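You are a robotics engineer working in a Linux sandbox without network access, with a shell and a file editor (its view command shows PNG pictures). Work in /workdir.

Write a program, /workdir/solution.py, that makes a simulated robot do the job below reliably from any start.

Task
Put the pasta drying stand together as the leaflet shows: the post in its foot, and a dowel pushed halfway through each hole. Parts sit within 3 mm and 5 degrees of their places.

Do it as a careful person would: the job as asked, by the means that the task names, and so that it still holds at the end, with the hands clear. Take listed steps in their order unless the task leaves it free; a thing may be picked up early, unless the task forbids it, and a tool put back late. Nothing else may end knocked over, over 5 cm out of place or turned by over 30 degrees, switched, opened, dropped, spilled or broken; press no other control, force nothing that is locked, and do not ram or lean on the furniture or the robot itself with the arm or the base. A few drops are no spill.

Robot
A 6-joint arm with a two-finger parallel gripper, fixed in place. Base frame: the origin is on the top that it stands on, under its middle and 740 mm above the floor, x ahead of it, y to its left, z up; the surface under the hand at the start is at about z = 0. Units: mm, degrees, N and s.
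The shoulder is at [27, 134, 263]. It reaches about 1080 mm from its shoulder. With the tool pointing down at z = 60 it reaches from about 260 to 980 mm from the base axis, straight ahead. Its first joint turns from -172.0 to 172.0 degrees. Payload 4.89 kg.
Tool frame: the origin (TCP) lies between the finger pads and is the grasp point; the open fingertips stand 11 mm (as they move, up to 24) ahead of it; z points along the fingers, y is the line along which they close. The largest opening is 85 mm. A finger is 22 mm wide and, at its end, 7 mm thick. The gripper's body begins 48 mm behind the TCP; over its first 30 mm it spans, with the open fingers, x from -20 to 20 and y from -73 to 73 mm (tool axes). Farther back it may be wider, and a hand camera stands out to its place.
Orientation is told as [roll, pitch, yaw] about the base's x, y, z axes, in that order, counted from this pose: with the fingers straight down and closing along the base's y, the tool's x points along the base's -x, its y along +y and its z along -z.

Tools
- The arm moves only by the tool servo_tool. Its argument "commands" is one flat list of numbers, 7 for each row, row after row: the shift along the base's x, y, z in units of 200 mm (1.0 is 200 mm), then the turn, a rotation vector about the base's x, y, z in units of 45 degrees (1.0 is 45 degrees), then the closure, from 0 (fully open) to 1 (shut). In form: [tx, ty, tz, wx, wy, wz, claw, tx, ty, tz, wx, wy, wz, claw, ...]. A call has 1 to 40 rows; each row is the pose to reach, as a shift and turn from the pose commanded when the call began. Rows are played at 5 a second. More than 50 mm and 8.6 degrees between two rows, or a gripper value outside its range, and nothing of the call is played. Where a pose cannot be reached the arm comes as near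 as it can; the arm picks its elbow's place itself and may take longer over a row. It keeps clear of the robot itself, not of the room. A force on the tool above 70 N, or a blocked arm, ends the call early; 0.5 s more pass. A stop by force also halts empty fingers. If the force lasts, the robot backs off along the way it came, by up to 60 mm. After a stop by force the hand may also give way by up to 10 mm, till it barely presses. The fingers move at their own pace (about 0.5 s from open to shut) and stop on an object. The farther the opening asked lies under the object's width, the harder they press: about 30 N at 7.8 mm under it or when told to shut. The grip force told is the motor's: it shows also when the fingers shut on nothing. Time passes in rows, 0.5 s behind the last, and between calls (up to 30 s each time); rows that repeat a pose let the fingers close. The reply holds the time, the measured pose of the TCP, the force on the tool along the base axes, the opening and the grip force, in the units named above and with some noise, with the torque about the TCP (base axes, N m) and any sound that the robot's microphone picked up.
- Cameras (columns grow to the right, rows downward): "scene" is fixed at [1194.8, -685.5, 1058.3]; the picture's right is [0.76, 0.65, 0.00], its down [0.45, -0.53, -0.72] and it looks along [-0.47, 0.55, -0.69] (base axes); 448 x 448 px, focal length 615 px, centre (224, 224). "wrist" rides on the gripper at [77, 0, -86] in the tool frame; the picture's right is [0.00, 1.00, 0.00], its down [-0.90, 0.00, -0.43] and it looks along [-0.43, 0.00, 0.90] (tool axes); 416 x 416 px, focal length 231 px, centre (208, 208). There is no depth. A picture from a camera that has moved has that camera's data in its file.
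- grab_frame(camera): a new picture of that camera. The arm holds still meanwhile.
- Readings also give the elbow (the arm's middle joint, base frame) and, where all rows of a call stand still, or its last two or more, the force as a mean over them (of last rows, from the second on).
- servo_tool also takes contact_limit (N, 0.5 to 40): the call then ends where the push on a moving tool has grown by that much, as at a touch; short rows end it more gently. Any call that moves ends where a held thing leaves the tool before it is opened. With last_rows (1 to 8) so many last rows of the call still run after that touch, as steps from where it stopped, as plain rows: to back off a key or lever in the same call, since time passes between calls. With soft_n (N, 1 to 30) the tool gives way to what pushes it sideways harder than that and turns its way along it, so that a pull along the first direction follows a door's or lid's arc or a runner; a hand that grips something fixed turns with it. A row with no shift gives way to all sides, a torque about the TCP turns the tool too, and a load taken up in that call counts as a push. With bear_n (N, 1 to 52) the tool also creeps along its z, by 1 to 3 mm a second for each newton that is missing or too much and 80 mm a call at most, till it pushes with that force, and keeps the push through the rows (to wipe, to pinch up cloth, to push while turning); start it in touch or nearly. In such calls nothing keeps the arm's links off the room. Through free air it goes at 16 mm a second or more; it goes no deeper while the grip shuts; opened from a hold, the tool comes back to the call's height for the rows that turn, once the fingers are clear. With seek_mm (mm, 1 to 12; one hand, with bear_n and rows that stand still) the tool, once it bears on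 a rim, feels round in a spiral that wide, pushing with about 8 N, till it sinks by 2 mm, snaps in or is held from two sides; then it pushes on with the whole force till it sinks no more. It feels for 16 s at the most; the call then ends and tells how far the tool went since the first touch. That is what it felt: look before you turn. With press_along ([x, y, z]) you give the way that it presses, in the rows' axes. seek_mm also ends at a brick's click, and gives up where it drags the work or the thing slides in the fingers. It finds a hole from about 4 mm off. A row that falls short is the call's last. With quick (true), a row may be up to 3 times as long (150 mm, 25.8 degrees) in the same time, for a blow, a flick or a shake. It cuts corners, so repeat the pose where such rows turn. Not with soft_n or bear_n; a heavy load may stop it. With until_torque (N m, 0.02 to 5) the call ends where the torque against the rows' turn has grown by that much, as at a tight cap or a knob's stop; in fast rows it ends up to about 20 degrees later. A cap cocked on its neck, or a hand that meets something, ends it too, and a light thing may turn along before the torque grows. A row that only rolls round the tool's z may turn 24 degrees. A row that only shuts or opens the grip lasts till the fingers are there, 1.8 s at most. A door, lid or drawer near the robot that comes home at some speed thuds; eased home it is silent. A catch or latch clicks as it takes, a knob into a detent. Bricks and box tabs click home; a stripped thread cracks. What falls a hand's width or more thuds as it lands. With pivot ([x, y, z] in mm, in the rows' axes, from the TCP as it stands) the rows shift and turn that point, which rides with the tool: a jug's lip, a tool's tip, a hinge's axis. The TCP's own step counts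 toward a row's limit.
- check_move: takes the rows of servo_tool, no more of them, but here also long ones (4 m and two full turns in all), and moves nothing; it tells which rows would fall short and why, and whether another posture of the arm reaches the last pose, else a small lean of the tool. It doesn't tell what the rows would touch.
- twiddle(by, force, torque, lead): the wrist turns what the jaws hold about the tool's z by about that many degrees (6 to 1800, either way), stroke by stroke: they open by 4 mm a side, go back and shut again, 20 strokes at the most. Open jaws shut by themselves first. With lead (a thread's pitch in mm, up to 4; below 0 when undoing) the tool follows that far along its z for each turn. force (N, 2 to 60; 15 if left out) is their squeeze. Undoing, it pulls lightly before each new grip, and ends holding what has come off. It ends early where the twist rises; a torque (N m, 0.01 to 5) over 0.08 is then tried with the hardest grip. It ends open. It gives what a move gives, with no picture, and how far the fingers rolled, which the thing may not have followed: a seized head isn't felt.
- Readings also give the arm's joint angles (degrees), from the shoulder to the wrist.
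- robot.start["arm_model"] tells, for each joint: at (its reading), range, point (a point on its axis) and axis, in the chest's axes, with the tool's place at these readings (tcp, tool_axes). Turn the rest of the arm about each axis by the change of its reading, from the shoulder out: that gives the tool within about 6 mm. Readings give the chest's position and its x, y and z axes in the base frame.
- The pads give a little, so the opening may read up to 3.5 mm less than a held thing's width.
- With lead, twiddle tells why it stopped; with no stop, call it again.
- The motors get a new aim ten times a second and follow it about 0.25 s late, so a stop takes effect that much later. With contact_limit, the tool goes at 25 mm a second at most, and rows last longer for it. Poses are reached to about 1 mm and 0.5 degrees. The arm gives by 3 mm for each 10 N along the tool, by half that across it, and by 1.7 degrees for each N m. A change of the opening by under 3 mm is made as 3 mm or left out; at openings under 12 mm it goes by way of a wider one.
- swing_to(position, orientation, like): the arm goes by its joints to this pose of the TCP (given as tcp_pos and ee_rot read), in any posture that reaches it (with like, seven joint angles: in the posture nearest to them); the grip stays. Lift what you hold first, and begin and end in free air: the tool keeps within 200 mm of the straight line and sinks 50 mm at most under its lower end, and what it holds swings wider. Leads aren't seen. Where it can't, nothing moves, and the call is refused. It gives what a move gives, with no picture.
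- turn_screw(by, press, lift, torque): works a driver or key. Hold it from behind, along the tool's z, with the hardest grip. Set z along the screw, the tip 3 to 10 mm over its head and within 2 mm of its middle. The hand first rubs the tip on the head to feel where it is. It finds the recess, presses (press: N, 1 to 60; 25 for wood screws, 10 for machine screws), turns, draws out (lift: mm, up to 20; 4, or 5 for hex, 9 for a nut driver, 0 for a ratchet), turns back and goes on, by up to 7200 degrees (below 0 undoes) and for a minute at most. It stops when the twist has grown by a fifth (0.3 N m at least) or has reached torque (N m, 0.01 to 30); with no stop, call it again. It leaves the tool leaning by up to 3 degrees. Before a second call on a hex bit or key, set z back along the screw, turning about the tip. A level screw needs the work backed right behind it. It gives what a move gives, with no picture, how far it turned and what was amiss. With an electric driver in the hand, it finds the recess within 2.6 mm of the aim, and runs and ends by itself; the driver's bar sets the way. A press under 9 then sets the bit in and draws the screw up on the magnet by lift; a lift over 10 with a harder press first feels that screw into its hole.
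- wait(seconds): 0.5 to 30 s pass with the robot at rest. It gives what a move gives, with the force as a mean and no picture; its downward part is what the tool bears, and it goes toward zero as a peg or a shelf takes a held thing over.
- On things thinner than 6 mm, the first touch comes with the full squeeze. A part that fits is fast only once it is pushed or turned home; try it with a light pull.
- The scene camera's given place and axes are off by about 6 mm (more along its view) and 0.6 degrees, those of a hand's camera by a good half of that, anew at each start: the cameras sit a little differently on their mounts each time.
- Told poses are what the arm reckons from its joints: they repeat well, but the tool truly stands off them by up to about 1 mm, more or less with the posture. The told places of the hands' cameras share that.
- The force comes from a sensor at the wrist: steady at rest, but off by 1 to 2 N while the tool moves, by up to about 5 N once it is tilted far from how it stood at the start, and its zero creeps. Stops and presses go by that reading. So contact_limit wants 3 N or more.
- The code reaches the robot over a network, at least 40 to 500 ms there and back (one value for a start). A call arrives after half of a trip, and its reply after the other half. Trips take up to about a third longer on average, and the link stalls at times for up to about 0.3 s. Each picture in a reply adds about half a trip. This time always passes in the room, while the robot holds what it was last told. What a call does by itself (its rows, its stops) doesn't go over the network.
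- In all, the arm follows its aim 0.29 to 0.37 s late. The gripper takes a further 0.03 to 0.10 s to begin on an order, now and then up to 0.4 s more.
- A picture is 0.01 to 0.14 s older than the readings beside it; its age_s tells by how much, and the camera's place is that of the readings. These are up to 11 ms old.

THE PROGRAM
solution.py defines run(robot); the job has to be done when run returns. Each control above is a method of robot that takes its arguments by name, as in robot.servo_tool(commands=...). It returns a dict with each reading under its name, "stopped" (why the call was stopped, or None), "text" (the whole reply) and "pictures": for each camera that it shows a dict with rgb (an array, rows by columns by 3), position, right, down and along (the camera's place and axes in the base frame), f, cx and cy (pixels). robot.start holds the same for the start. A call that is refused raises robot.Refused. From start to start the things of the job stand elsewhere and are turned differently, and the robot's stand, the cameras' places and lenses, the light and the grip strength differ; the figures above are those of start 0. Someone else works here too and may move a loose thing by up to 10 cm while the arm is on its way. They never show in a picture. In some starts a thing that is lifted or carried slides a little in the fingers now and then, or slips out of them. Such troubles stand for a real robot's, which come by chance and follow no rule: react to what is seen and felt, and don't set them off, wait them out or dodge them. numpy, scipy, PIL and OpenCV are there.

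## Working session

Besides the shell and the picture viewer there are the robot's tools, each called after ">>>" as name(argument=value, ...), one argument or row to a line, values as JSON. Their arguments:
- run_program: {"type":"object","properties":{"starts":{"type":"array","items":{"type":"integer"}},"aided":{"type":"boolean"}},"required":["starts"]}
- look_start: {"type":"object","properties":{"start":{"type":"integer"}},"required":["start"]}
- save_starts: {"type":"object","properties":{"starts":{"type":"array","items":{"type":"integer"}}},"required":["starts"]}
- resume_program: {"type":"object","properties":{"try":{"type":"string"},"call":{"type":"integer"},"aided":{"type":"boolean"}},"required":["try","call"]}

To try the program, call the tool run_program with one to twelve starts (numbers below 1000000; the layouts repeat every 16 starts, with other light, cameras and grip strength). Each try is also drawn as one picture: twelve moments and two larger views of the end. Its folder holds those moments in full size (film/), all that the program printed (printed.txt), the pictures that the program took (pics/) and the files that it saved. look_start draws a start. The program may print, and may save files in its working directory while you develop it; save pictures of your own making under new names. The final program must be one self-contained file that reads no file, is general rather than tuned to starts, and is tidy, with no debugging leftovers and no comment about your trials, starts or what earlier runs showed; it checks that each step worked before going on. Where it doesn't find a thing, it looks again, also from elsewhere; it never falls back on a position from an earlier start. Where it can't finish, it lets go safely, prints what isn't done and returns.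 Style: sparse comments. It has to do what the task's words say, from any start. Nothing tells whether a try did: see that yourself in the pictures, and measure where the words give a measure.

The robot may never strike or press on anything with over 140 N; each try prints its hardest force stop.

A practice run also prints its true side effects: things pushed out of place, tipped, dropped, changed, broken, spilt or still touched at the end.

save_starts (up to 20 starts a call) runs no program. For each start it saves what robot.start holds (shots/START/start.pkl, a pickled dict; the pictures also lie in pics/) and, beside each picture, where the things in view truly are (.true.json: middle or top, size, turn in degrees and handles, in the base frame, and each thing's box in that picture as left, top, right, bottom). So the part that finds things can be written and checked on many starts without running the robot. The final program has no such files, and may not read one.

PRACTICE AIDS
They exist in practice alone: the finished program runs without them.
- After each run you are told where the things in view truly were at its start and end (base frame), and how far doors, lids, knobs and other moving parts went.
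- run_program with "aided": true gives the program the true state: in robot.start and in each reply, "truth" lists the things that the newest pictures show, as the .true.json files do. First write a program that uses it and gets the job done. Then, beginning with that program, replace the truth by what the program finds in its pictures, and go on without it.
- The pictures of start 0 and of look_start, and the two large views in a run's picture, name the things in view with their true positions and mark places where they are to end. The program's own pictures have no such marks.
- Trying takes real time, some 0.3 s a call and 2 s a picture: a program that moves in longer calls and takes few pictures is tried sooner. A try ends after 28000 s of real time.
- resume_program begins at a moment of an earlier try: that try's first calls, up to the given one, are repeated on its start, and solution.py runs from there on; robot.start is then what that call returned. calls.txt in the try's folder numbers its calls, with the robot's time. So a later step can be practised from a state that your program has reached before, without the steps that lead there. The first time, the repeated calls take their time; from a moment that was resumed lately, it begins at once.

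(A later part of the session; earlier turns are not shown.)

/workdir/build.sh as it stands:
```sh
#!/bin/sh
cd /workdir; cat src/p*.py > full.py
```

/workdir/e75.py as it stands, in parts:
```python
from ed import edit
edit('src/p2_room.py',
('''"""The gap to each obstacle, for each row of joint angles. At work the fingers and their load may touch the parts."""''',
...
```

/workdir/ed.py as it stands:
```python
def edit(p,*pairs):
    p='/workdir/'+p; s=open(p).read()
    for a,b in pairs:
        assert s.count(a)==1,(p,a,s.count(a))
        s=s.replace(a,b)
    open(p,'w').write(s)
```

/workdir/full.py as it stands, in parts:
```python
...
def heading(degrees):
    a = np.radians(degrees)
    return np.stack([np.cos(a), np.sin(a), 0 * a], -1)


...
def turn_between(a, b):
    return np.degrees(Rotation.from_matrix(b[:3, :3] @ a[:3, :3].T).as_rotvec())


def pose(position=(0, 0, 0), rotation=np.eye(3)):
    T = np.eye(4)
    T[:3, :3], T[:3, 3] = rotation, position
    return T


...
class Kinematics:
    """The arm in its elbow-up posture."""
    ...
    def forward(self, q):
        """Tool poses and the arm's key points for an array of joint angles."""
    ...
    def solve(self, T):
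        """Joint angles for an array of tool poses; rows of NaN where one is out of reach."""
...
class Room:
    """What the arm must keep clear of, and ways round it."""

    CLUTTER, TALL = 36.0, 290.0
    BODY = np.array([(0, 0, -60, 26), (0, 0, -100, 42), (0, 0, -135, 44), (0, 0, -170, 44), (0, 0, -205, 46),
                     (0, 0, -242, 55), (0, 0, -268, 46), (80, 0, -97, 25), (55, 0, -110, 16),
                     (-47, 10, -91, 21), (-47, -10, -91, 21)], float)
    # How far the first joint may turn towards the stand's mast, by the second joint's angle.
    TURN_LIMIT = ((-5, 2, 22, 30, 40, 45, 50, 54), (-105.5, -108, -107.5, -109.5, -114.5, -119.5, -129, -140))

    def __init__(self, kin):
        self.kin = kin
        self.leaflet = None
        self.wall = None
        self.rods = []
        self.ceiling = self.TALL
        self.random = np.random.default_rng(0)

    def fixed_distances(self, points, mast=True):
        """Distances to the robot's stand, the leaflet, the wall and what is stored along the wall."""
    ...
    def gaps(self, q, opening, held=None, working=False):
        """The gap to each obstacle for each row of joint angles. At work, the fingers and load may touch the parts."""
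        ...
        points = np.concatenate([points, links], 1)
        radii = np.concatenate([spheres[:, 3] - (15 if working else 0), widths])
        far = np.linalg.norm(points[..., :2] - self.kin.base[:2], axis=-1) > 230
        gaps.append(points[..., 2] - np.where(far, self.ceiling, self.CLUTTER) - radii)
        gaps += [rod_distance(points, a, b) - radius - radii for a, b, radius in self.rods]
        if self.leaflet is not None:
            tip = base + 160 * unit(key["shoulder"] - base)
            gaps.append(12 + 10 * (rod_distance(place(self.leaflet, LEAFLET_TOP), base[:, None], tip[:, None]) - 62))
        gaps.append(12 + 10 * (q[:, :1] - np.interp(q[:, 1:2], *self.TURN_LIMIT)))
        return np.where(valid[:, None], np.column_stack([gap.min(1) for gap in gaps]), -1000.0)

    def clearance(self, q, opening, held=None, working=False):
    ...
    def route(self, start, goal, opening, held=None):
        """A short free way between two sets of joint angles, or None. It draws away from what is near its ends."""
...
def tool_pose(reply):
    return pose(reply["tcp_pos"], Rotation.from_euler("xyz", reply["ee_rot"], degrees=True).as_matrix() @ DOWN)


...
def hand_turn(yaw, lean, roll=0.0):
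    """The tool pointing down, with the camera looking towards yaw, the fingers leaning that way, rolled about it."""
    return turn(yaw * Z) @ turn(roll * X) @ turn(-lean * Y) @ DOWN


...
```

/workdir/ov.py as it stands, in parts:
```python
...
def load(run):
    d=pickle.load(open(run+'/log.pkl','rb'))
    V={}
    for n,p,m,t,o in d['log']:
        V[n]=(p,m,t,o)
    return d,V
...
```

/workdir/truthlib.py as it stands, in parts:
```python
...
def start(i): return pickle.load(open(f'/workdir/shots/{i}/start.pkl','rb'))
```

```bash
cd /workdir && sed -n 471,910p src/p7_job.py
```

```text
            elif feel == "seek":
                arm.bear([arm.goal] * 5, 9, seek_mm=6)
        return False

    def seat_post(self):
        arm = self.arm
        held = self.take_post()
        for miss in range(4):
            if miss % 2 == 0:
                view = arm.look_at(self.foot[:3, 3] + FOOT_TOP * Z, (300, 360, 440), leans=(-25, -10, 5))
                held = self.look_at_held_post(view, held)
                self.locate_foot(view)
            cost, seat = self.seat_for(held)
            if cost == np.inf:
                raise Trouble("no way to bring the post to the foot")
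            target = seat @ held
            arm.travel(shifted(seat, 60 * Z))
            held = self.look_at_held_post(arm.look(), held)
            if self.lower_post(target @ inverse(held)):
                break
            arm.slide(shifted(seat, 60 * Z))
        else:
            raise Trouble("the tenon did not go into the socket")
        self.post = level_pose(target[:3, 3], azimuth((arm.tool @ held)[:3, 0]))
        self.seated = True
        self.release(52)
        self.note_obstacles()
        try:
            self.check_stand()
        except Trouble:
            self.seated = False
            raise

    def check_stand(self, *holes):
        """Looks down on the stand, once across each of these holes, and measures the foot and the post.
        A bare post is looked at aslant, from two sides. Returns the views."""
        arm, views = self.arm, []
        arm.set_opening(FULL_OPENING if arm.load is None else 0)
        for k in holes if self.filled else (0, 3):
            hole = self.post @ hole_pose(k)
            yaws = azimuth(hole[:3, 0]) + np.add.outer([90, 270], [0, -15, 15, -30, 30]).ravel()
            if views:
                yaws = yaws[np.abs(wrap(yaws - azimuth(-arm.tool[:3, 0]))) > 80]
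            middle = np.append(place(hole, 0.6 * self.filled.get(k, 0) * X)[:2], 180)
            if self.filled:
                views.append(arm.look_at(middle, (360, 420, 490), yaws, (5, -10, 20), (0, -0.27)))
            else:
                views.append(arm.look_at(middle, (300, 360, 430), yaws, (25, 12, 0), (0, 0.1)))
            moved = self.locate_foot(views[-1])
            self.post = level_pose(np.append(self.foot[:2, 3], SEAT_Z), azimuth(self.post[:3, 0]))
            if moved:
                self.post = spot_holes(views[-1:], self.post, self.filled)[1]
            self.note_obstacles()
        self.foot = self.fit_disc(views, self.foot[:3, 3], (3, 2))[0]
        post = level_pose(np.append(self.foot[:2, 3], SEAT_Z), azimuth(self.post[:3, 0]))
        pivot = level_pose(np.append(self.foot[:2, 3], self.PIVOT_Z), 0)
        spread = (0.3, 0.3, 0.3, 0.5, 0.5, 1 if self.filled else 3)
        post, share = fit(SEATED_POST, views, post, pivot, spread, (7, 4, 2))
        if self.filled:
            stand = Model(off_a_dowel, self.stand_shapes(), ends_count=False)
            post, share = fit(stand, views, post, pivot, (0.01, 0.01, 0.01, 0.01, 0.01, 1), (5, 3, 2))
        if share < 0.35:
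            raise Trouble("the post is not seated in the foot")
        self.post = post
        self.note_obstacles()
        return views

    def stand_shapes(self):
        return SEATED_POST.solids + [place(seated_dowel(*entry), DOWEL_SHAPE) for entry in self.filled.items()]

    def tilt(self):
        return np.degrees(np.arccos(min(1.0, self.post[2, 2])))

    def straighten_post(self):
        """Sets a post that has stuck at a slant upright, by shutting the fingers on its knob over the foot's middle."""
        arm, options = self.arm, []
        for flip, lean in itertools.product((90, -90), (0, 15, -15, 30, -30)):
            R = hand_turn(azimuth(self.post[:3, 2]) + flip, lean)
            grasp = pose(np.append(self.foot[:2, 3], SEAT_Z + KNOB) - 16 * R[:, 2], R)
            way = [drawn_back(grasp, 45), grasp]
            options.append((self.room.work_cost(way, 60) + abs(lean) / 2 + arm.whim(), way))
        self.grip_in_place(options, 60)
        self.release(60)

    # The dowels

    def hole_frame(self, k, side):
        hole = self.post @ hole_pose(k)
        return level_pose(hole[:3, 3], azimuth(hole[:3, 0]) + side)

    def aim_pose(self, k, held, side, roll):
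        """The tool pose from which the camera sees the hole just over the dowel's tip."""
        eye = place(inverse(held), self.arm.mount[:3, 3])
        drop = 15 - 43 * np.hypot(*eye[:2]) / (DOWEL_HALF - eye[2])
        return dowel_in(shifted(self.hole_frame(k, side), -drop * Z), -60, self.PLAY, roll) @ inverse(held)

    def plan_insertion(self, k, held, depth, start=None):
        """(side, roll) from which a dowel held like this can be brought to that depth, or None."""
        load, options = rod_spheres(held, DOWEL_HALF, DOWEL_R), []
        for side, roll in itertools.product((0, 180), (0, 12, -12, 24, -24)):
            end = dowel_in(self.hole_frame(k, side), depth, self.PLAY, roll) @ inverse(held)
            way = [self.aim_pose(k, held, side, roll), end, drawn_back(end, 60)]
            overhang = max(0, 40 - self.room.inside((way[0] @ held)[:3, 3]))
            cost = self.room.work_cost(way, 10, load) + abs(roll) / 2 + overhang / 8 + self.arm.whim()
            options.append((cost, (side, roll)))
        return cheapest(options, lambda entry: self.arm.can_travel(self.aim_pose(k, held, *entry), 10, load, start))

    def pick_options(self, dowel, lean, tip, rolls):
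        """(cost, (grasp, the dowel's pose in the tool frame, the way up)) for each free way to take a dowel."""
        arm, room = self.arm, self.room
        things, others = self.things(), self.dowel_points(but=dowel)
        for flip, roll in itertools.product((False, True), rolls):
            R = rod_frame(dowel, flip)
            point = dowel[:3, 3] + (DOWEL_HALF - tip) * R[:, 0]
            if on_a_rest(dowel):
                floor = REST_SPINE if abs(roll) < 30 else 1.5
            else:
                crowded = np.any(np.all(np.abs((things - point) @ R[:, :2]) < (19, 25), 1))
                floor = FOOT_TOP + 1 - 7 * min(arm.failures, 2) if crowded else 0.6
            grasp = grip_pose(point, R @ hand_turn(0, lean, roll), 15, NARROW, floor)
            if grasp is None or finger_gap(grasp, NARROW, others) < DOWEL_R + 2:
                continue
            held = dowel_hold(lean, tip, (point - grasp[:3, 3]) @ grasp[:3, 2])
            above = arm.kin.solve(drawn_back(grasp, 55))[0]
            gap = room.clearance(above, NARROW)[0]
            cost = room.work_cost([drawn_back(grasp, 55), grasp], NARROW) if gap > 6 else np.inf
            if cost < np.inf:
                cost += max(0, 25 - gap) + abs(roll) + room.effort(arm.joints, above) / 150 + arm.whim()
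                out = R[:, 0] * np.sign(R[:, 0] @ (point - arm.kin.base)) * (1, 1, 0)
                for draw, height in itertools.product((0, 50, 100), (75, 45)):
                    lift = [shifted(grasp, draw * a * out + b * Z) for a, b in ((0, 22), (1, 24), (1, height))]
                    extra = room.work_cost(lift, 10, rod_spheres(held, DOWEL_HALF, DOWEL_R))
                    if extra < np.inf:
                        yield cost + extra + draw / 20 - height / 10, (grasp, held, lift)

    def hardest_first(self, dowels):
        """The dowels, led by those for which a full stand would leave the fewest grips."""
        self.note_obstacles(dict.fromkeys(range(len(HOLES)), 0))
        ways = list(itertools.product(self.grips, ((1, self.EASY_ROLLS), (0.3, self.STEEP_ROLLS))))
        ease = [sum(worth * any(self.pick_options(T, lean, tip, rolls)) for (lean, tip, _), (worth, rolls) in ways)
                + self.arm.whim() / 6 for T in dowels]
        self.note_obstacles()
        return [dowels[i] for i in np.argsort(ease, kind="stable")]

    def plan_direct(self, k, dowels):
        """(grasp, hold, way up, way into the hole, depth allowed) for the first dowel that can be brought to hole k."""
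        ways = [(*grip, self.EASY_ROLLS) for grip in self.grips]
        ways += [(*grip, self.STEEP_ROLLS) for grip in self.grips[:0:-1]]
        for dowel, (lean, tip, nearest, rolls) in itertools.product(dowels, ways):
            pick = cheapest(self.pick_options(dowel, lean, tip, rolls), self.can_pick)
            entry = pick and self.plan_insertion(k, pick[1], tip - nearest, pick[2][-1])
            if entry:
                return (*pick, entry, tip - nearest)
        return None

    def plan_move(self, dowels):
        """(grasp, hold, way up, tool pose that lays it on free table, 0) for the first dowel that can be moved."""
        for dowel in dowels:
            picks = [(cost + abs(tip - DOWEL_HALF) / 8 + lean / 3, pick)
                     for lean, tip in itertools.product((0, 12, 25, 40), range(10, 251, 20))
                     for cost, pick in self.pick_options(dowel, lean, tip, (0,))]
            pick = cheapest(picks, self.can_pick)
            things = np.vstack([self.things(), self.dowel_points(but=dowel)])
            aside = pick and self.handy_place(dowel, pick[0], DOWEL_R, things, ((25, 0, 12, 0), (-25, 180, 12, 0)))
            if aside is not None:
                return (*pick, aside, 0)
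        return None

    def can_pick(self, pick):
        return self.arm.can_travel(drawn_back(pick[0], 55), NARROW)

    def plan_dowel(self, k, dowels):
        """Fallen dowels come first, as they may lie on others."""
        fallen, resting = ([T for T in dowels if on_a_rest(T) == wanted] for wanted in (False, True))
        return (self.plan_direct(k, fallen) or self.plan_move(fallen)
                or self.plan_direct(k, resting) or self.plan_move(resting))

    def hide_stand(self, views):
        for view in views:
            view.hide([place(self.post, shape) for shape in self.stand_shapes()] + [box_corners(*PLATE.T)], 4)
        return views

    def locate_dowel(self, k):
        """The plan for a loose dowel that has just been seen from close by."""
        arm, searched = self.arm, 0
        arm.set_opening(FULL_OPENING)
        while searched < 3:
            plan = self.plan_dowel(k, self.hardest_first(self.loose))
            if plan is None:
                views, searched = self.hide_stand(self.look_round(self.foot[:3, 3])), searched + 1
                self.loose = spot_dowels(views, self.foot[:3, 3], 850, (REST_Z, DOWEL_R, 35))
                continue
            dowel = plan[0] @ plan[1]
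            middle, self.loose = dowel[:3, 3], [T for T in self.loose if not same_dowel(T, dowel)]
            views = [arm.look_at(middle, (320, 390, 470))]
            if self.spilled or searched:
                views.append(self.look_across(dowel))
            seen = find_dowels(self.hide_stand(views), middle, 280)
            seen.sort(key=lambda T: np.linalg.norm(T[:3, 3] - middle))
            self.loose = [T for T in self.loose if not any(same_dowel(T, S) for S in seen)] + seen
            plan = self.plan_dowel(k, seen)
            # The height of a fallen dowel is trusted only from pictures that were aimed at it.
            if plan is not None and (on_a_rest(plan[0] @ plan[1]) or same_dowel(plan[0] @ plan[1], dowel)):
                return plan
            searched += 0.25
        raise Trouble("no loose dowel was found within reach")

    def push(self, hole, held, roll, depth, end):
        """Slides the held dowel through the hole in short steps, giving way where it binds. Returns the depth reached.
        The post leans with the drag, so the dowel dips as much, or more in a jam, and overshoots by that lean."""
        arm, sense = self.arm, np.sign(end - depth)
        lean = sense * (hole[2, 3] - self.PIVOT_Z) * np.radians(self.PLAY)
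        slants = [(self.PLAY, 0), (self.PLAY, 0), (0.8, 0), (3.2, 0), (self.PLAY, 1.8), (self.PLAY, -1.8)]

        def feel(depth, pitch, yaw, step):
            """Moves there. Returns the force in the hole's axes, with x along the push."""
            free = arm.slide(dowel_in(hole, depth, sense * pitch, roll, yaw) @ inverse(held), step=step)
            return (arm.force() - zero) @ hole[:3, :3] * (sense, 1, 1) if free else -9 * X

        zero = arm.rest_force()
        feel(depth, *slants[0], 4)
        binds = False
        while sense * (end + lean - depth) > 0 and slants and arm.width > 5:
            step, left = 10 if depth < self.SAFE_DEPTH else 6 if binds else 16, abs(end + lean - depth)
            ahead = end + lean if left < step + 2 else depth + sense * step
            felt = feel(ahead, *slants[0], step / 2)
            binds = -felt[0] > force_limit(hole[2, 3])
            if depth > 0:
                hole = hole @ pose((0, 0.8, 0.8) * np.clip(felt - np.clip(felt, -0.4, 0.4), -1, 1))
            if not binds or depth >= self.SAFE_DEPTH:
                depth = ahead
            elif feel(depth, *slants[0], 5)[0] < 0.7:
                break
            if binds:
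                pitch, yaw = slants.pop(0)
                if -felt[0] > 2.5 and pitch < 4:
                    slants.insert(0, (pitch + 1.3, yaw))
        if depth < self.SAFE_DEPTH or arm.width < 5:
            return depth
        feel(depth - lean, 0, 0, 4)
        return depth - lean

    def look_at_held_dowel(self, view, held):
        """The dowel's pose. A slide along it can be told from a tilt only where its rear end shows too."""
        T = view.tool @ held
        frame = pose(place(view.tool, 15 * Z), T[:3, :3])
        both_ends = view.shows(place(T, -(DOWEL_HALF + 4) * Z))
        guesses = [turned(T, tilt * frame[:3, 1], frame[:3, 3]) @ pose(slip * Z)
                   for tilt in (0, -3, 3, -6, 6, -10) for slip in ((0, -4, 4, -8, 8) if both_ends else (0,))]
        spread = (0.1, 0.5, 2 if both_ends else 0.05, 0.3, 2, 0.01)
        wider = copy.copy(view)
        wider.set_mount(self.arm.mount, hide_palm=False)
        dowel, share = fit_any(HELD_DOWEL, [wider], guesses, frame, spread, (10, 5, 3, 2), 0.75)
        if share < 0.55 or not view.shows(place(dowel, DOWEL_HALF * Z) - 3 * view.tool[:3, 2]):
            raise Trouble("the dowel has shifted in the fingers")
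        return dowel

    def aim(self, k, held, side, roll):
        """Holds the dowel before hole k and measures both in one picture. Returns the hole's frame and the hold."""
        arm = self.arm
        arm.travel(self.aim_pose(k, held, side, roll))
        view = arm.look()
        dowel = self.look_at_held_dowel(view, held)
        view.hide([place(dowel, DOWEL_SHAPE)], 3)
        pivot = pose(np.append(self.foot[:2, 3], self.PIVOT_Z), self.hole_frame(k, side)[:3, :3])
        post, _ = fit(SEATED_POST, [view], self.post, pivot, (0.05, 1, 1, 0.5, 0.02, 0.05), (7, 4, 2))
        hole = level_pose((post @ hole_pose(k))[:3, 3], azimuth(pivot[:3, 0]))
        return hole if shows_hole(view, hole) else None, inverse(view.tool) @ dowel

    def take_dowel(self, k):
        """Returns the dowel's pose in the tool frame, the way into hole k and the depth that it allows."""
        arm = self.arm
        for _ in range(4):
            grasp, held, lift, goal, reach = self.locate_dowel(k)
            dowel = grasp @ held
            arm.set_opening(NARROW)
            arm.travel(drawn_back(grasp, 55))
            frame = level_pose(dowel[:3, 3], azimuth(dowel[:3, 2]))
            seen, share = fit(DOWEL_SIDES, [arm.look()], dowel, frame, (0.1, 5, 0.3, 0.01, 0.1, 1), (8, 4, 2))
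            shift = (seen - dowel)[:3, 3] * (1, 1, 0)
            if share < 0.5 or np.linalg.norm(shift) > 8:
                raise Trouble("the dowel is not where it was")
            feel = 4.5 if lies_at(dowel, DOWEL_R) else 0.0
            self.take(shifted(grasp, shift), [shifted(T, shift) for T in lift], 2 * DOWEL_R, feel)
            arm.load = rod_spheres(held, DOWEL_HALF, DOWEL_R)
            self.loose = [T for T in self.loose if not same_dowel(T, dowel)]
            if reach:
                return held, goal, reach
            self.lay_down(goal, NARROW)
            self.loose.append(goal @ held)
        raise Trouble("the dowel lies awkwardly")

    def insert_dowel(self, k):
        arm = self.arm
        held, (side, roll), reach = self.take_dowel(k)
        end = reach - 5 if reach < DOWEL_HALF else DOWEL_HALF
        for dy, dz in ((0, 0), (0, 1.2), (0, -1.5), (1.5, 0), (-1.5, 0), (0, 3), (0, -3)):
            hole, held = self.aim(k, held, side, roll)
            if hole is not None:
                hole = hole @ pose((0, dy, dz))
                arm.slide(dowel_in(hole, -24, self.PLAY, roll) @ inverse(held), step=12)
                depth = self.push(hole, held, roll, -24, end)
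                if depth < self.SAFE_DEPTH and arm.width > 5:
                    arm.slide(*[dowel_in(hole, d, -1.5, roll) @ inverse(held) for d in (depth - 10, -35, -60)], step=6)
                # A dowel that has slipped out of the fingers may well have stayed in the hole.
                if depth >= self.SAFE_DEPTH or arm.width < 5:
                    return self.leave_dowel(k, side, depth)
            self.check_stand(k)
            side, roll = self.plan_insertion(k, held, reach) or (side, roll)
        raise Trouble("the dowel did not go into the hole")

    def leave_dowel(self, k, side, depth):
        self.release(NARROW)
        self.filled[k] = (depth - DOWEL_HALF) * (1 if side == 0 else -1)
        self.note_obstacles()

    def fit_seated(self, k, views):
        dowel = self.post @ seated_dowel(k, self.filled[k])
        return fit(DOWEL_SIDES, views, dowel, self.post @ hole_pose(k), (0.01, 0.1, 0.1, 0.01, 0.05, 0.5), (2.5, 2))

    def measure_dowel(self, k, views, span=20):
        """Learns how far off the middle the dowel in hole k sits; False if its ends were not seen."""
        dowel, share = self.fit_seated(k, views)
        shift, ends = find_ends(views, dowel, span)
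        if share < 0.4 or ends < 0.5:
            return False
        self.filled[k] += shift
        self.note_obstacles()
        return True

    def shift_dowel(self, k, target=0.0):
        """Takes the dowel in hole k by one end and slides it to this offset from the middle."""
        options, nearest = [], 95 if k < max(self.filled) else 55
        for side, lean, tip, roll in itertools.product((0, 180), (20, 5), (240, 215, 190), (0, 12, -12, 24, -24)):
            hole, held = self.hole_frame(k, side), dowel_hold(lean, tip)
            depths = DOWEL_HALF + np.array([self.filled[k], target]) * (1 if side == 0 else -1)
            grasp, end = (dowel_in(hole, depth, droop(depth - DOWEL_HALF), roll) @ inverse(held) for depth in depths)
            if tip - depths.max() > nearest:
                cost = self.room.work_cost([drawn_back(grasp, 50), grasp, end, drawn_back(end, 50)], NARROW)
                cost += abs(roll) / 2 + (240 - tip) / 10 + 3 * (depths[0] > depths[1]) + self.arm.whim()
                options.append((cost, (drawn_back(grasp, 50), grasp, (hole, held, roll, *depths), side)))
        *_, slide, side = self.grip_in_place(options, NARROW)
        if self.arm.width < 5:
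            raise Trouble("the fingers closed on nothing")
        self.leave_dowel(k, side, self.push(*slide))

    def plan_nudge(self, k, offset):
        """A way for the shut fingertips that pushes the dowel in hole k from this offset to the middle, or None."""
        hole, options = self.hole_frame(k, 180 if offset > 0 else 0), []
        for lean, roll in itertools.product((10, 20, 30, 2), (0, 12, -12, 24, -24, 36, -36)):
            R = hole[:3, :3] @ hand_turn(0, lean, roll)
            end = pose(place(hole, (-DOWEL_HALF, 0, -2)) - R @ (-11, 0, fingertip(0)), R)
            start = shifted(end, -(abs(offset) + 7) * hole[:3, 0])
            way = [drawn_back(start, 40), start, shifted(end, self.give[k] * hole[:3, 0])]
            options.append((self.room.work_cost(way, 0) + abs(roll) / 4 + abs(lean - 12) / 3 + self.arm.whim(), way))
        return cheapest(options, lambda way: self.arm.can_travel(way[0], 0))

    def centre_dowel(self, k):
        """True if the dowel was nudged, which is more exact than a grip.
        Where only its other end can be nudged, that end is made to stand out."""
        arm, offset = self.arm, self.filled[k]
        way = self.plan_nudge(k, offset) if abs(offset) < 3 * self.NEARLY_CENTRED else None
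        if way is None:
            beyond = -4 * np.sign(offset)
            self.shift_dowel(k, beyond if self.plan_nudge(k, beyond) else 0.0)
            return False
        arm.set_opening(0)
        arm.travel(way[0])
        if arm.slide(way[1], step=5, contact_limit=3) and arm.slide(way[2], step=2, contact_limit=3):
            self.filled[k] = 0.0
        arm.slide(way[1], way[0], step=10)
        return True

    def check_dowel(self, k):
        if self.measure_dowel(k, self.check_stand(k)):
            return
        views = self.check_stand(k, k)
        if not self.measure_dowel(k, views, 110):
            if self.fit_seated(k, views)[1] < 0.33:
                del self.filled[k]
                self.note_obstacles()
                self.note_spill()
            raise Trouble("the dowel was not seen in its hole")

    def fill_hole(self, k):
        if k not in self.filled:
            self.insert_dowel(k)
        for _ in range(4):
            self.check_dowel(k)
            if abs(self.filled[k]) < self.NEARLY_CENTRED:
                return
            self.shift_dowel(k)
        raise Trouble("the dowel does not slide through")

    def finish(self):
        """Corrects the post and the dowels until a look at all of them finds nothing amiss.
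        This comes last because the dowels creep whenever the post rocks."""
        nudged = {}
        for _ in range(8):
            views = self.check_stand(1, 1)
            if self.tilt() > 0.7:
                self.straighten_post()
                continue
            for k in [k for k in self.filled if not self.measure_dowel(k, views)]:
                self.check_dowel(k)
            off = {k: offset for k, offset in self.filled.items() if abs(offset) > self.CENTRED}
            if not off:
                return
            # A tight dowel takes the post along at first, so what a nudge fell short is added to the next.
            for k in off.keys() & nudged.keys():
                self.give[k] = np.clip(self.give[k] + nudged[k] * off[k], 0, 9)
            nudged = {k: np.sign(offset) for k, offset in off.items() if self.centre_dowel(k)}
        raise Trouble("the stand does not stay true")

    def do(self):
        """Returns what is not done."""
        if not self.persist("looking round", self.survey, tries=3):
            return ["everything"]
        if not self.persist("post", self.seat_post, tries=7):
            return ["the post", "all dowels"]
        empty = range(len(HOLES))
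        for _ in range(2):
            for k in empty:
                self.persist("dowel %d" % (k + 1), self.fill_hole, k)
            true = self.persist("last check", self.finish, tries=3)
            empty = [k for k in range(len(HOLES)) if k not in self.filled]
            if not empty:
                break
        return ["dowel %d" % (k + 1) for k in empty] + ([] if true else ["the last check"])


def run(robot):
    try:
        undone = Job(robot).do()
    except robot.Refused as refusal:
        undone = ["the rest of the job, as the robot takes no orders (%s)" % refusal]
    print("Not done: " + ", ".join(undone) if undone else "The stand is assembled.")
```

```bash
cd /workdir && cat > solution.py <<'E'
def run(robot):
    print(robot.start['text'])
    print(robot.start['stopped'])
E
cat runs/040_start172/printed.txt | head -20; ls runs/040_start172
```

```text
dowel 6: the arm was stopped on its way (None)
dowel 6: the arm was stopped on its way (None)
dowel 6: the arm was stopped on its way (None)
dowel 6: the arm was stopped on its way (None)
dowel 6: the arm was stopped on its way (None)
dowel 6: the arm was stopped on its way (None)
dowel 6: the arm was stopped on its way (None)
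dowel 6: the arm was stopped on its way (None)
dowel 6: the arm was stopped on its way (None)
dowel 6: the arm was stopped on its way (None)
Not done: dowel 6
calls.txt
film
film.png
pics
printed.txt
solution.py
```

>>> resume_program(
  try="runs/040_start172",
  call=264,
)

```text
start 172: the program ran to its end; ended at 638 s after 0 calls; force stops 0; side effects: pasta dowel3 is still touched; picture: runs/041_start172/film.png
truly, at the start (base frame, mm): round foot middle [278.0, 494.0, 14.0], turned 69.0 degrees; drilled post middle [507.0, 479.0, 17.0], turned 139.0 degrees; dowel middle [460.0, 735.0, 21.0], turned -136.0 degrees; dowel middle [493.0, 701.0, 21.0], turned -136.0 degrees; dowel middle [524.0, 669.0, 21.0], turned -136.0 degrees; dowel middle [-2.0, 382.0, 21.0], turned -131.0 degrees; dowel middle [33.0, 350.0, 21.0], turned -131.0 degrees; dowel middle [67.0, 321.0, 21.0], turned -131.0 degrees; leaflet middle [660.0, 353.0, 133.0], turned -144.0 degrees; post block middle [258.0, 251.0, 13.0], turned -135.0 degrees; dowel rest middle [493.0, 702.0, 11.0], turned -136.0 degrees
truly, at the end (base frame, mm): round foot middle [278.0, 495.0, 14.0], turned 69.0 degrees; drilled post middle [278.0, 495.0, 148.0], turned -110.0 degrees; dowel middle [279.0, 494.0, 152.0], turned -81.0 degrees; dowel middle [280.0, 494.0, 176.0], turned -50.0 degrees; dowel middle [279.0, 495.0, 128.0], turned 69.0 degrees; dowel middle [128.0, 388.0, 265.0], turned -141.0 degrees; dowel middle [278.0, 494.0, 224.0], turned -171.0 degrees; dowel middle [286.0, 492.0, 200.0], turned 160.0 degrees; dowel rest middle [33.0, 351.0, 11.0], turned -131.0 degrees; post block middle [258.0, 251.0, 13.0], turned -135.0 degrees
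time_s: 637.5
tcp_pos: [82.9, 358.3, 279.6]
ee_rot: [-25.5, -20.8, 49.6]
ft_force: [2.6, 1.0, 0.6]
ft_torque: [-0.13, 0.45, -0.1]
grip_width: 9.6
grasp_force: 41.6
joint angles: [85.7, -11.0, 0.0, 131.2, 120.6, 122.5, 40.7]
elbow: [46.9, -80.0, 680.0]
out of reach, approached as far as the arm can: row 16 (row 16: the arm would meet the robot's body; short by 19.0 mm and 0.0 degrees)
joints allow a turn about the tool's z of: [130.0, -210.0]
chest position: [0.1, 0.0, 263.0]
chest axes: [[1.0, 0.0, 0.0], [0.0, 1.0, 0.0], [0.0, 0.0, 1.0]]
None
```

```bash
cd /workdir && grep -l check_move *.py runs/*/solution.py 2>/dev/null | head; for f in $(grep -l check_move runs/*/solution.py | tail -1); do echo $f; cat $f | tail -50; done; python - <<'E'
import pickle,numpy as np
from full import *
s=pickle.load(open('shots/0/start.pkl','rb'))
k=Kinematics(s); print(vars(k))
r=Room(k)
q=np.array([85.7,-11,131.2,120.6,122.5,40.7]); T,key=k.forward(q); print(T,key); print(r.gaps(q,10))
E
```

```text
runs/018_start50/solution.py
runs/019_start50/solution.py
runs/022_start48/solution.py
runs/022_start48/solution.py
import sys; sys.path.insert(0,'/workdir')
from full import *
import pickle,re
def run(robot):
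    K=Kinematics(robot.start); G=tool_pose(robot.start); out=[]; R=Room(K); R.ceiling=R.CLUTTER; rnd=np.random.default_rng(1)
    q0=np.delete(robot.start['joint angles'],2)
    def rows(Ts): return [float(v) for T in Ts for v in np.r_[(T[:3,3]-G[:3,3])/200,turn_between(G,T)/45,0]]
    while len(out)<500:
        r=rnd.uniform(150,480); az=rnd.uniform(-60,150); p=r*heading(az)+[27,0,rnd.uniform(25,330)]
        T=pose(p,hand_turn(rnd.uniform(0,360),rnd.uniform(-30,55),rnd.uniform(-25,25)))
        q=K.solve(T)[0]; c=R.clearance(q,10,working=True)[0]
        if c<0 or (c>45 and q[2]<145 and 35<q[4]<145 and -10<q[3]<170) or abs(q[5]-q0[5])>150: continue
        qs=np.linspace(q0,q,30)[1:]
        if R.clearance(qs,10,working=True).min()<c-1 or qs[:,2].max()>max(q[2],q0[2]): continue
        try:
            t=robot.check_move(commands=rows(K.forward(qs)[0]))['text']; m=re.search(r'\(row (\d+): ([^;]*);',t)
            out.append((qs[int(m[1])-1] if m else q,c,m[2] if m else None,t))
        except robot.Refused as e: print('refused',e)
    pickle.dump(out,open('lim.pkl','wb'))
{'low': array([-168.,  -32.,   14.,  -64.,   20., -169.]), 'high': array([122., 110., 156., 271., 160., 169.]), 'base': array([ 60. ,   0. , 263.1]), 'side_upper': np.float64(138.05157954172273), 'side_fore': np.float64(6.974953618734442), 'side_wrist': np.float64(134.0499828552463), 'upper': np.float64(425.00063310146373), 'fore': np.float64(392.0738909285752), 'wrist': np.float64(100.09620000000002), 'hand': np.float64(242.05632)}
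[[[-6.05085273e-01 -5.88498637e-01  5.36228652e-01  8.29567263e+01]
  [-7.12306345e-01  7.01024465e-01 -3.44146791e-02  3.58572681e+02]
  [-3.55656412e-01 -4.02782886e-01 -8.43370893e-01  2.79626730e+02]
  [ 0.00000000e+00  0.00000000e+00  0.00000000e+00  1.00000000e+00]]] {'side': array([[-0.99718513,  0.07497873,  0.        ]]), 'shoulder': array([[-77.66298278,  10.35093167, 263.1       ]]), 'elbow': array([[-83.74330344, -70.51474354, 680.29217443]]), 'fore': array([[ 46.96435928, -80.34270207, 680.29217443]]), 'wrist1': array([[ 72.3716195 , 257.56303788, 483.07118674]]), 'wrist2': array([[-54.3457105 , 267.09096178, 483.07118674]]), 'wrist3': array([[-46.84080776, 366.90297194, 483.76998437]])}
[[ 264.74394945  409.18243712  231.54192073  219.33698411  238.45647014
    82.69626602   60.69626602  178.63202907   21.11834312  -36.02924239
  1924.        ]]
```

```bash
cd /workdir && cat > solution.py <<'E'
import sys; sys.path.insert(0,'/workdir')
from full import *
import pickle,re
def run(robot):
    K=Kinematics(robot.start); G=tool_pose(robot.start); out=[]; R=Room(K); R.ceiling=R.CLUTTER
    q0=np.delete(robot.start['joint angles'],2)
    def rows(Ts): return [float(v) for T in Ts for v in np.r_[(T[:3,3]-G[:3,3])/200,turn_between(G,T)/45,0]]
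    f=open('lim.txt','w')
    for q3 in (120,95):
      for q1 in range(30,135,5):
        a=np.array([q1,12,q3,12+q3,90,q1-q0[0]+q0[5]-(q1-q0[0])/2]); b=a.copy(); b[1]=-36; b[3]=-36+q3+25
        qs=np.vstack([np.linspace(q0,a,9)[1:],np.linspace(a,b,33)[1:]])
        try:
            t=robot.check_move(commands=rows(K.forward(qs)[0]))['text']; m=re.search(r'\(row (\d+): ([^)]*)\)',t)
            q=qs[int(m[1])-1] if m else qs[-1]
            print(q3,q1,q.round(1),R.gaps(q,10)[0][8].round(1),m[2] if m else None,file=f,flush=True)
        except robot.Refused as e: print('refused',e,file=f)
E
```

```text
(no output)
```

>>> run_program(
  starts=[172],
  aided=true,
)

```text
start 172: the program ran to its end; ended at 19 s after 42 calls; force stops 0; side effects: none; picture: runs/042_start172/film.png
truly, at the start (base frame, mm): round foot middle [278.0, 494.0, 14.0], turned 69.0 degrees; drilled post middle [507.0, 479.0, 17.0], turned 139.0 degrees; dowel middle [460.0, 735.0, 21.0], turned -136.0 degrees; dowel middle [493.0, 701.0, 21.0], turned -136.0 degrees; dowel middle [524.0, 669.0, 21.0], turned -136.0 degrees; dowel middle [-2.0, 382.0, 21.0], turned -131.0 degrees; dowel middle [33.0, 350.0, 21.0], turned -131.0 degrees; dowel middle [67.0, 321.0, 21.0], turned -131.0 degrees; leaflet middle [660.0, 353.0, 133.0], turned -144.0 degrees; post block middle [258.0, 251.0, 13.0], turned -135.0 degrees; dowel rest middle [493.0, 702.0, 11.0], turned -136.0 degrees
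truly, at the end (base frame, mm): round foot middle [278.0, 494.0, 14.0], turned 69.0 degrees; drilled post middle [507.0, 479.0, 17.0], turned 139.0 degrees; dowel middle [460.0, 735.0, 21.0], turned -136.0 degrees; dowel middle [493.0, 701.0, 21.0], turned -136.0 degrees; dowel middle [524.0, 669.0, 21.0], turned -136.0 degrees; dowel middle [-2.0, 382.0, 21.0], turned -131.0 degrees; dowel middle [33.0, 350.0, 21.0], turned -131.0 degrees; dowel middle [67.0, 321.0, 21.0], turned -131.0 degrees; leaflet middle [660.0, 353.0, 133.0], turned -144.0 degrees; post block middle [258.0, 251.0, 13.0], turned -135.0 degrees; dowel rest middle [493.0, 702.0, 11.0], turned -136.0 degrees
```

```bash
cd /workdir && cat runs/042_start172/lim.txt
```

```text
120 30 [ 30.  -31.5 120.  111.2  90.   32.8] -41.2 the arm would meet the robot's body; short by 5.0 mm and 0.0 degrees; no clear posture reaches the last pose from here; it does with the tool turned by [0.0, 15.0, 3.0] degrees about the base axes
120 35 [ 35.  -22.5 120.  115.5  90.   35.3] -15.6 the arm would meet the robot's body; short by 8.0 mm and 1.0 degrees; no clear posture reaches the last pose from here; it does with the tool turned by [-1.0, 15.0, 4.0] degrees about the base axes
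120 40 [ 40.  -19.5 120.  116.9  90.   37.8] 4.1 the arm would meet the robot's body; short by 5.0 mm and 0.0 degrees; no clear posture reaches the last pose from here; it does with the tool turned by [9.0, 10.0, 6.0] degrees about the base axes
120 45 [ 45.  -18.  120.  117.6  90.   40.3] 17.0 the arm would meet the robot's body; short by 5.0 mm and 0.0 degrees; no clear posture reaches the last pose from here; it does with the tool turned by [11.0, -10.0, 1.0] degrees about the base axes
120 50 [ 50.  -18.  120.  117.6  90.   42.8] 13.4 the arm would meet the robot's body; short by 12.0 mm and 1.0 degrees; no clear posture reaches the last pose from here; it does with the tool turned by [14.0, 1.0, 5.0] degrees about the base axes
120 55 [ 55.  -16.5 120.  118.3  90.   45.3] 22.7 the arm would meet the robot's body; short by 4.0 mm and 0.0 degrees; no clear posture reaches the last pose from here; it does with the tool turned by [14.0, 2.0, 4.0] degrees about the base axes
120 60 [ 60.  -16.5 120.  118.3  90.   47.8] 23.4 the arm would meet the robot's body; short by 5.0 mm and 0.0 degrees; another posture of the arm reaches the last pose
120 65 [ 65.  -16.5 120.  118.3  90.   50.4] 26.1 the arm would meet the robot's body; short by 4.0 mm and 0.0 degrees; another posture of the arm reaches the last pose
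120 70 [ 70.  -16.5 120.  118.3  90.   52.9] 23.0 the arm would meet the robot's body; short by 4.0 mm and 0.0 degrees; another posture of the arm reaches the last pose
120 75 [ 75.  -15.  120.  119.1  90.   55.4] 18.5 the arm would meet the robot's body; short by 7.0 mm and 0.0 degrees; another posture of the arm reaches the last pose
120 80 [ 80.  -13.5 120.  119.8  90.   57.9] 16.1 the arm would meet the robot's body; short by 7.0 mm and 0.0 degrees; another posture of the arm reaches the last pose
120 85 [ 85.  -12.  120.  120.5  90.   60.4] 15.4 the arm would meet the robot's body; short by 7.0 mm and 0.0 degrees; another posture of the arm reaches the last pose
120 90 [ 90.  -10.5 120.  121.2  90.   62.9] 16.1 the arm would meet the robot's body; short by 7.0 mm and 0.0 degrees; another posture of the arm reaches the last pose
120 95 [ 95.   -9.  120.  121.9  90.   65.4] 17.7 the arm would meet the robot's body; short by 8.0 mm and 1.0 degrees; another posture of the arm reaches the last pose
120 100 [100.   -7.5 120.  122.7  90.   67.8] 19.7 the arm would meet the robot's body; short by 12.0 mm and 1.0 degrees; another posture of the arm reaches the last pose
120 105 [105.   -4.5 120.  124.1  90.   70.4] 30.0 the arm would meet the robot's body; short by 5.0 mm and 0.0 degrees; another posture of the arm reaches the last pose
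120 110 [110.   -3.  120.  124.8  90.   72.8] 30.9 the arm would meet the robot's body; short by 8.0 mm and 1.0 degrees; another posture of the arm reaches the last pose
120 115 [115.   -1.5 120.  125.5  90.   75.4] 31.4 the arm would meet the robot's body; short by 12.0 mm and 1.0 degrees; another posture of the arm reaches the last pose
120 120 [120.    1.5 120.  127.   90.   77.8] 32.3 the arm would meet the robot's body; short by 5.0 mm and 0.0 degrees; another posture of the arm reaches the last pose
120 125 [125.   10.5 120.  131.3  90.   80.4] 31.2 the arm would meet the robot's body; short by 8.0 mm and 1.0 degrees; another posture of the arm reaches the last pose
120 130 [130.   12.  120.  132.   90.   82.8] 26.2 the arm would meet the robot's body; short by 45.0 mm and 2.0 degrees; another posture of the arm reaches the last pose
95 30 [ 30.  -31.5  95.   86.2  90.   32.8] -41.2 the arm would meet the robot's body; short by 11.0 mm and 1.0 degrees; no clear posture reaches the last pose from here; it does with the tool turned by [0.0, 15.0, 3.0] degrees about the base axes
95 35 [ 35.  -22.5  95.   90.5  90.   35.3] -15.6 the arm would meet the robot's body; short by 9.0 mm and 1.0 degrees; no clear posture reaches the last pose from here; it does with the tool turned by [-1.0, 15.0, 4.0] degrees about the base axes
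95 40 [ 40.  -19.5  95.   91.9  90.   37.8] 4.1 the arm would meet the robot's body; short by 7.0 mm and 0.0 degrees; another posture of the arm reaches the last pose
95 45 [ 45.  -18.   95.   92.6  90.   40.3] 17.0 the arm would meet the robot's body; short by 7.0 mm and 0.0 degrees; another posture of the arm reaches the last pose
95 50 [ 50.  -18.   95.   92.6  90.   42.8] 13.4 the arm would meet the robot's body; short by 15.0 mm and 1.0 degrees; another posture of the arm reaches the last pose
95 55 [ 55.  -16.5  95.   93.3  90.   45.3] 22.7 the arm would meet the robot's body; short by 6.0 mm and 0.0 degrees; another posture of the arm reaches the last pose
95 60 [ 60.  -16.5  95.   93.3  90.   47.8] 23.4 the arm would meet the robot's body; short by 7.0 mm and 0.0 degrees; another posture of the arm reaches the last pose
95 65 [ 65.  -16.5  95.   93.3  90.   50.4] 26.1 the arm would meet the robot's body; short by 5.0 mm and 0.0 degrees; another posture of the arm reaches the last pose
95 70 [ 70.  -16.5  95.   93.3  90.   52.9] 23.0 the arm would meet the robot's body; short by 5.0 mm and 0.0 degrees; another posture of the arm reaches the last pose
95 75 [ 75.  -15.   95.   94.1  90.   55.4] 18.5 the arm would meet the robot's body; short by 8.0 mm and 0.0 degrees; another posture of the arm reaches the last pose
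95 80 [ 80.  -13.5  95.   94.8  90.   57.9] 16.1 the arm would meet the robot's body; short by 8.0 mm and 0.0 degrees; another posture of the arm reaches the last pose
95 85 [ 85.  -12.   95.   95.5  90.   60.4] 15.4 the arm would meet the robot's body; short by 8.0 mm and 0.0 degrees; another posture of the arm reaches the last pose
95 90 [ 90.  -10.5  95.   96.2  90.   62.9] 16.1 the arm would meet the robot's body; short by 9.0 mm and 0.0 degrees; another posture of the arm reaches the last pose
95 95 [95.  -9.  95.  96.9 90.  65.4] 17.7 the arm would meet the robot's body; short by 10.0 mm and 1.0 degrees; another posture of the arm reaches the last pose
95 100 [100.   -7.5  95.   97.7  90.   67.8] 19.7 the arm would meet the robot's body; short by 15.0 mm and 1.0 degrees; another posture of the arm reaches the last pose
95 105 [105.   -4.5  95.   99.1  90.   70.4] 30.0 the arm would meet the robot's body; short by 6.0 mm and 0.0 degrees; another posture of the arm reaches the last pose
95 110 [110.   -3.   95.   99.8  90.   72.8] 30.9 the arm would meet the robot's body; short by 10.0 mm and 1.0 degrees; another posture of the arm reaches the last pose
95 115 [115.   -1.5  95.  100.5  90.   75.4] 31.4 the arm would meet the robot's body; short by 15.0 mm and 1.0 degrees; another posture of the arm reaches the last pose
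95 120 [120.    1.5  95.  102.   90.   77.8] 32.3 the arm would meet the robot's body; short by 7.0 mm and 0.0 degrees; another posture of the arm reaches the last pose
95 125 [125.   10.5  95.  106.3  90.   80.4] 31.2 the arm would meet the robot's body; short by 11.0 mm and 1.0 degrees; another posture of the arm reaches the last pose
95 130 [130.   12.   95.  107.   90.   82.8] 26.2 the arm would meet the robot's body; short by 50.0 mm and 3.0 degrees; another posture of the arm reaches the last pose
```

```bash
cd /workdir && cat > e79.py <<'E'
from ed import edit
edit('src/p2_room.py',
('''    TURN_LIMIT = ((-5, 2, 22, 30, 40, 45, 50, 54), (-105.5, -108, -107.5, -109.5, -114.5, -119.5, -129, -140))
''','''    TURN_LIMIT = ((-5, 2, 22, 30, 40, 45, 50, 54), (-105.5, -108, -107.5, -109.5, -114.5, -119.5, -129, -140))
    # How far the second joint may lean back towards it, by the first joint's angle.
    LEAN_LIMIT = ((22, 35, 45, 70, 100, 119, 124), (-38, -20, -16, -14.7, -5, 3, 12))
'''),
('''        gaps.append(12 + 10 * (q[:, :1] - np.interp(q[:, 1:2], *self.TURN_LIMIT)))
''','''        gaps.append(12 + 10 * (q[:, :1] - np.interp(q[:, 1:2], *self.TURN_LIMIT)))
        gaps.append(12 + 10 * (q[:, 1:2] - np.interp(q[:, :1], *self.LEAN_LIMIT)))
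'''))
E
PYTHONPATH=. python e79.py && ./build.sh && cat > solution.py <<'E'
import sys; sys.path.insert(0,'/workdir')
from full import *
import pickle,re,time
def run(robot):
    K=Kinematics(robot.start); G=tool_pose(robot.start); out=[]; R=Room(K); R.ceiling=R.CLUTTER; rnd=np.random.default_rng(5)
    q0=np.delete(robot.start['joint angles'],2)
    def rows(Ts,op): return [float(v) for T in Ts for v in np.r_[(T[:3,3]-G[:3,3])/200,turn_between(G,T)/45,1-op/85]]
    f=open('lim.txt','w'); n=0; t0=time.time()
    while n<900 and time.time()-t0<1200:
        op=rnd.choice([10,85])
        N=400
        r=rnd.uniform(60,600,N); az=rnd.uniform(-150,170,N); z=rnd.uniform(25,650,N)
        Ts=[pose(r[i]*heading(az[i])+[60,0,z[i]],hand_turn(rnd.uniform(0,360),rnd.uniform(-40,55),rnd.uniform(-35,35))) for i in range(N)]
        q=K.solve(Ts); g=R.gaps(q,op); c=np.delete(g,8,1).min(1)
        ok=(g.min(1)>13)&(c<24)
        for qq in q[ok][:6]:
            way=R.route(q0,qq,op)
            if way is None: continue
            qs=way[np.unique(np.linspace(0,len(way)-1,41).astype(int))][1:]
            T=K.forward(qs)[0]
            sp=np.array([turn_between(G,t) for t in T])
            if np.linalg.norm(sp,axis=1).max()>172: continue
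            try:
                t=robot.check_move(commands=rows(T,op))['text']; m=re.search(r'\(row (\d+): ([^;]*);([^;]*)',t); n+=1
                qb=qs[int(m[1])-1] if m else qq
                out.append((qb,op,m[2] if m else None,t))
                if m: print(n,op,qb.round(1),R.gaps(qb,op)[0].round(0),m[1],len(qs),m[2],m[3],file=f,flush=True)
            except robot.Refused as e: print('refused',e,file=f)
    print(n,file=f)
    pickle.dump(out,open('lim.pkl','wb'))
E
```

```text
(no output)
```

>>> run_program(
  starts=[172],
  aided=true,
)

```text
start 172: the program ran to its end; ended at 453 s after 902 calls; force stops 0; side effects: none; picture: runs/043_start172/film.png
truly, at the start (base frame, mm): round foot middle [278.0, 494.0, 14.0], turned 69.0 degrees; drilled post middle [507.0, 479.0, 17.0], turned 139.0 degrees; dowel middle [460.0, 735.0, 21.0], turned -136.0 degrees; dowel middle [493.0, 701.0, 21.0], turned -136.0 degrees; dowel middle [524.0, 669.0, 21.0], turned -136.0 degrees; dowel middle [-2.0, 382.0, 21.0], turned -131.0 degrees; dowel middle [33.0, 350.0, 21.0], turned -131.0 degrees; dowel middle [67.0, 321.0, 21.0], turned -131.0 degrees; leaflet middle [660.0, 353.0, 133.0], turned -144.0 degrees; post block middle [258.0, 251.0, 13.0], turned -135.0 degrees; dowel rest middle [493.0, 702.0, 11.0], turned -136.0 degrees
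truly, at the end (base frame, mm): round foot middle [278.0, 494.0, 14.0], turned 69.0 degrees; drilled post middle [507.0, 479.0, 17.0], turned 139.0 degrees; dowel middle [460.0, 735.0, 21.0], turned -136.0 degrees; dowel middle [493.0, 701.0, 21.0], turned -136.0 degrees; dowel middle [524.0, 669.0, 21.0], turned -136.0 degrees; dowel middle [-2.0, 382.0, 21.0], turned -131.0 degrees; dowel middle [33.0, 350.0, 21.0], turned -131.0 degrees; dowel middle [67.0, 321.0, 21.0], turned -131.0 degrees; leaflet middle [660.0, 353.0, 133.0], turned -144.0 degrees; post block middle [258.0, 251.0, 13.0], turned -135.0 degrees; dowel rest middle [493.0, 702.0, 11.0], turned -136.0 degrees
```

```bash
cd /workdir && wc -l runs/043_start172/lim.txt; head -70 runs/043_start172/lim.txt | tr -s ' ' | cut -c1-220
```

```text
24 runs/043_start172/lim.txt
9 10 [ -68.8 -27.6 137.6 72. 75.9 -101. ] [175. 254. 103. 33. 50. 87. 65. 172. 130. 197. 379. 116.] 39 40 the arm would meet the robot's body short by 6.0 mm and 3.0 degrees
23 85 [-104.6 -11.6 70.2 11.5 90.6 -141.9] [503. 154. 328. 311. 137. 87. 65. 181. 42. 244. 21. 276.] 40 40 the arm would meet the robot's body short by 20.0 mm and 5.0 degrees
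57 10 [-96.2 -29. 84.3 24.5 102.1 -60.5] [476. 137. 253. 263. 170. 67. 65. 175. 83. 237. 105. 102.] 38 40 the arm would meet the robot's body short by 10.0 mm and 2.0 degrees
168 10 [-69.3 -32. 143. 78. 102.9 22.1] [104. 207. 37. 20. 42. 87. 65. 170. 131. 169. 374. 72.] 40 40 the arm would meet the robot's body short by 6.0 mm and 1.0 degrees
208 85 [-99.9 -16.6 80.8 39.9 57.9 -81.2] [491. 216. 380. 359. 262. 87. 65. 180. 58. 243. 68. 226.] 39 40 the arm would meet the robot's body short by 8.0 mm and 1.0 degrees
275 10 [-105.1 -12.2 77.2 62.4 113.5 62.2] [512. 148. 403. 416. 332. 87. 65. 181. 39. 244. 16. 270.] 40 40 the arm would meet the robot's body short by 10.0 mm and 2.0 degrees
282 10 [ 3.1 -27.6 152.2 99.7 113.4 -91.8] [ 51. 289. 38. 23. 65. 87. 65. 172. 55. 112. 1098. 116.] 36 37 the arm would meet the robot's body short by 4.0 mm and 0.0 degrees
301 10 [-107.7 10.8 148.6 176.4 60.1 -80.5] [157. 175. 229. 206. 192. 86. 65. 161. 31. 82. 13. 500.] 40 40 the arm would meet the robot's body short by 11.0 mm and 1.0 degrees
305 10 [ -15.9 -31.3 131. 56.5 77.3 -139.6] [198. 337. 108. 19. 35. 87. 65. 170. 107. 236. 908. 79.] 40 40 the arm would meet the robot's body short by 9.0 mm and 5.0 degrees
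307 85 [ 11.7 -19.4 141.5 83.7 79.2 66.2] [ 107. 344. 104. 17. 34. 87. 65. 176. 37. 126. 1184. 198.] 24 24 the arm would meet the robot's body short by 4.0 mm and 1.0 degrees
343 10 [-14. -25. 135.2 70.7 100.6 120.4] [141. 312. 61. 26. 53. 87. 65. 174. 100. 204. 927. 142.] 36 37 the arm would meet the robot's body short by 9.0 mm and 3.0 degrees
439 10 [-52.8 -13.1 151.7 100.4 102.4 -58. ] [ 15. 223. 42. 32. 50. 87. 65. 178. 140. 74. 539. 261.] 40 40 the arm would meet the robot's body short by 6.0 mm and 1.0 degrees
472 10 [-113.2 40.8 140.2 216.3 122.2 -103.5] [147. 163. 260. 232. 163. 75. 61. 48. 25. 22. 33. 800.] 39 40 the arm would meet the robot's body short by 7.0 mm and 0.0 degrees
485 10 [-108.5 34.7 147.3 215.5 82.6 -106. ] [160. 177. 217. 191. 134. 74. 65. 67. 23. 13. 45. 739.] 40 40 the arm would meet the robot's body short by 11.0 mm and 0.0 degrees
505 10 [ -59.3 -2. 147.6 96. 97.7 -141.7] [ 22. 248. 47. 51. 68. 87. 65. 180. 132. 72. 484. 372.] 39 40 the arm would meet the robot's body short by 9.0 mm and 3.0 degrees
627 10 [-29.8 -24.5 135.1 68.1 103.5 -64.1] [146. 272. 46. 17. 52. 87. 65. 174. 129. 209. 769. 147.] 40 40 the arm would meet the robot's body short by 12.0 mm and 3.0 degrees
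647 10 [ -10.6 -11.7 150.9 97. 70.2 -126.5] [ 66. 364. 111. 31. 48. 87. 65. 179. 96. 87. 961. 275.] 37 40 the arm would meet the robot's body short by 5.0 mm and 2.0 degrees
648 10 [ -99.8 -12. 72.3 41.1 115.4 -129.8] [509. 130. 361. 376. 286. 87. 65. 181. 57. 244. 69. 272.] 39 40 the arm would meet the robot's body short by 7.0 mm and 1.0 degrees
682 10 [ -75.1 -14.2 131.8 59. 79.4 -139.3] [159. 262. 105. 14. 31. 87. 65. 179. 117. 216. 316. 250.] 40 40 the arm would meet the robot's body short by 7.0 mm and 6.0 degrees
751 10 [ 2.6 -28.2 147.4 88. 114. 131.1] [ 81. 281. 32. 22. 50. 87. 65. 172. 56. 146. 1093. 110.] 34 34 the arm would meet the robot's body short by 5.0 mm and 0.0 degrees
768 85 [-110.6 45.1 142.8 237.2 74.7 -50.7] [142. 164. 212. 186. 114. 59. 65. 26. 35. 21. 103. 843.] 40 40 the arm would meet the robot's body short by 4.0 mm and 0.0 degrees
822 10 [-19.6 -4.6 153.6 116.8 123.4 117.2] [ 18. 262. 57. 70. 109. 82. 60. 180. 121. 67. 872. 346.] 38 38 the arm would meet the robot's body short by 10.0 mm and 2.0 degrees
888 10 [ -40.3 -24.8 133.7 68.3 80.6 -146.9] [175. 327. 103. 31. 48. 87. 65. 173. 139. 216. 664. 144.] 39 40 the arm would meet the robot's body short by 4.0 mm and 2.0 degrees
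902
```

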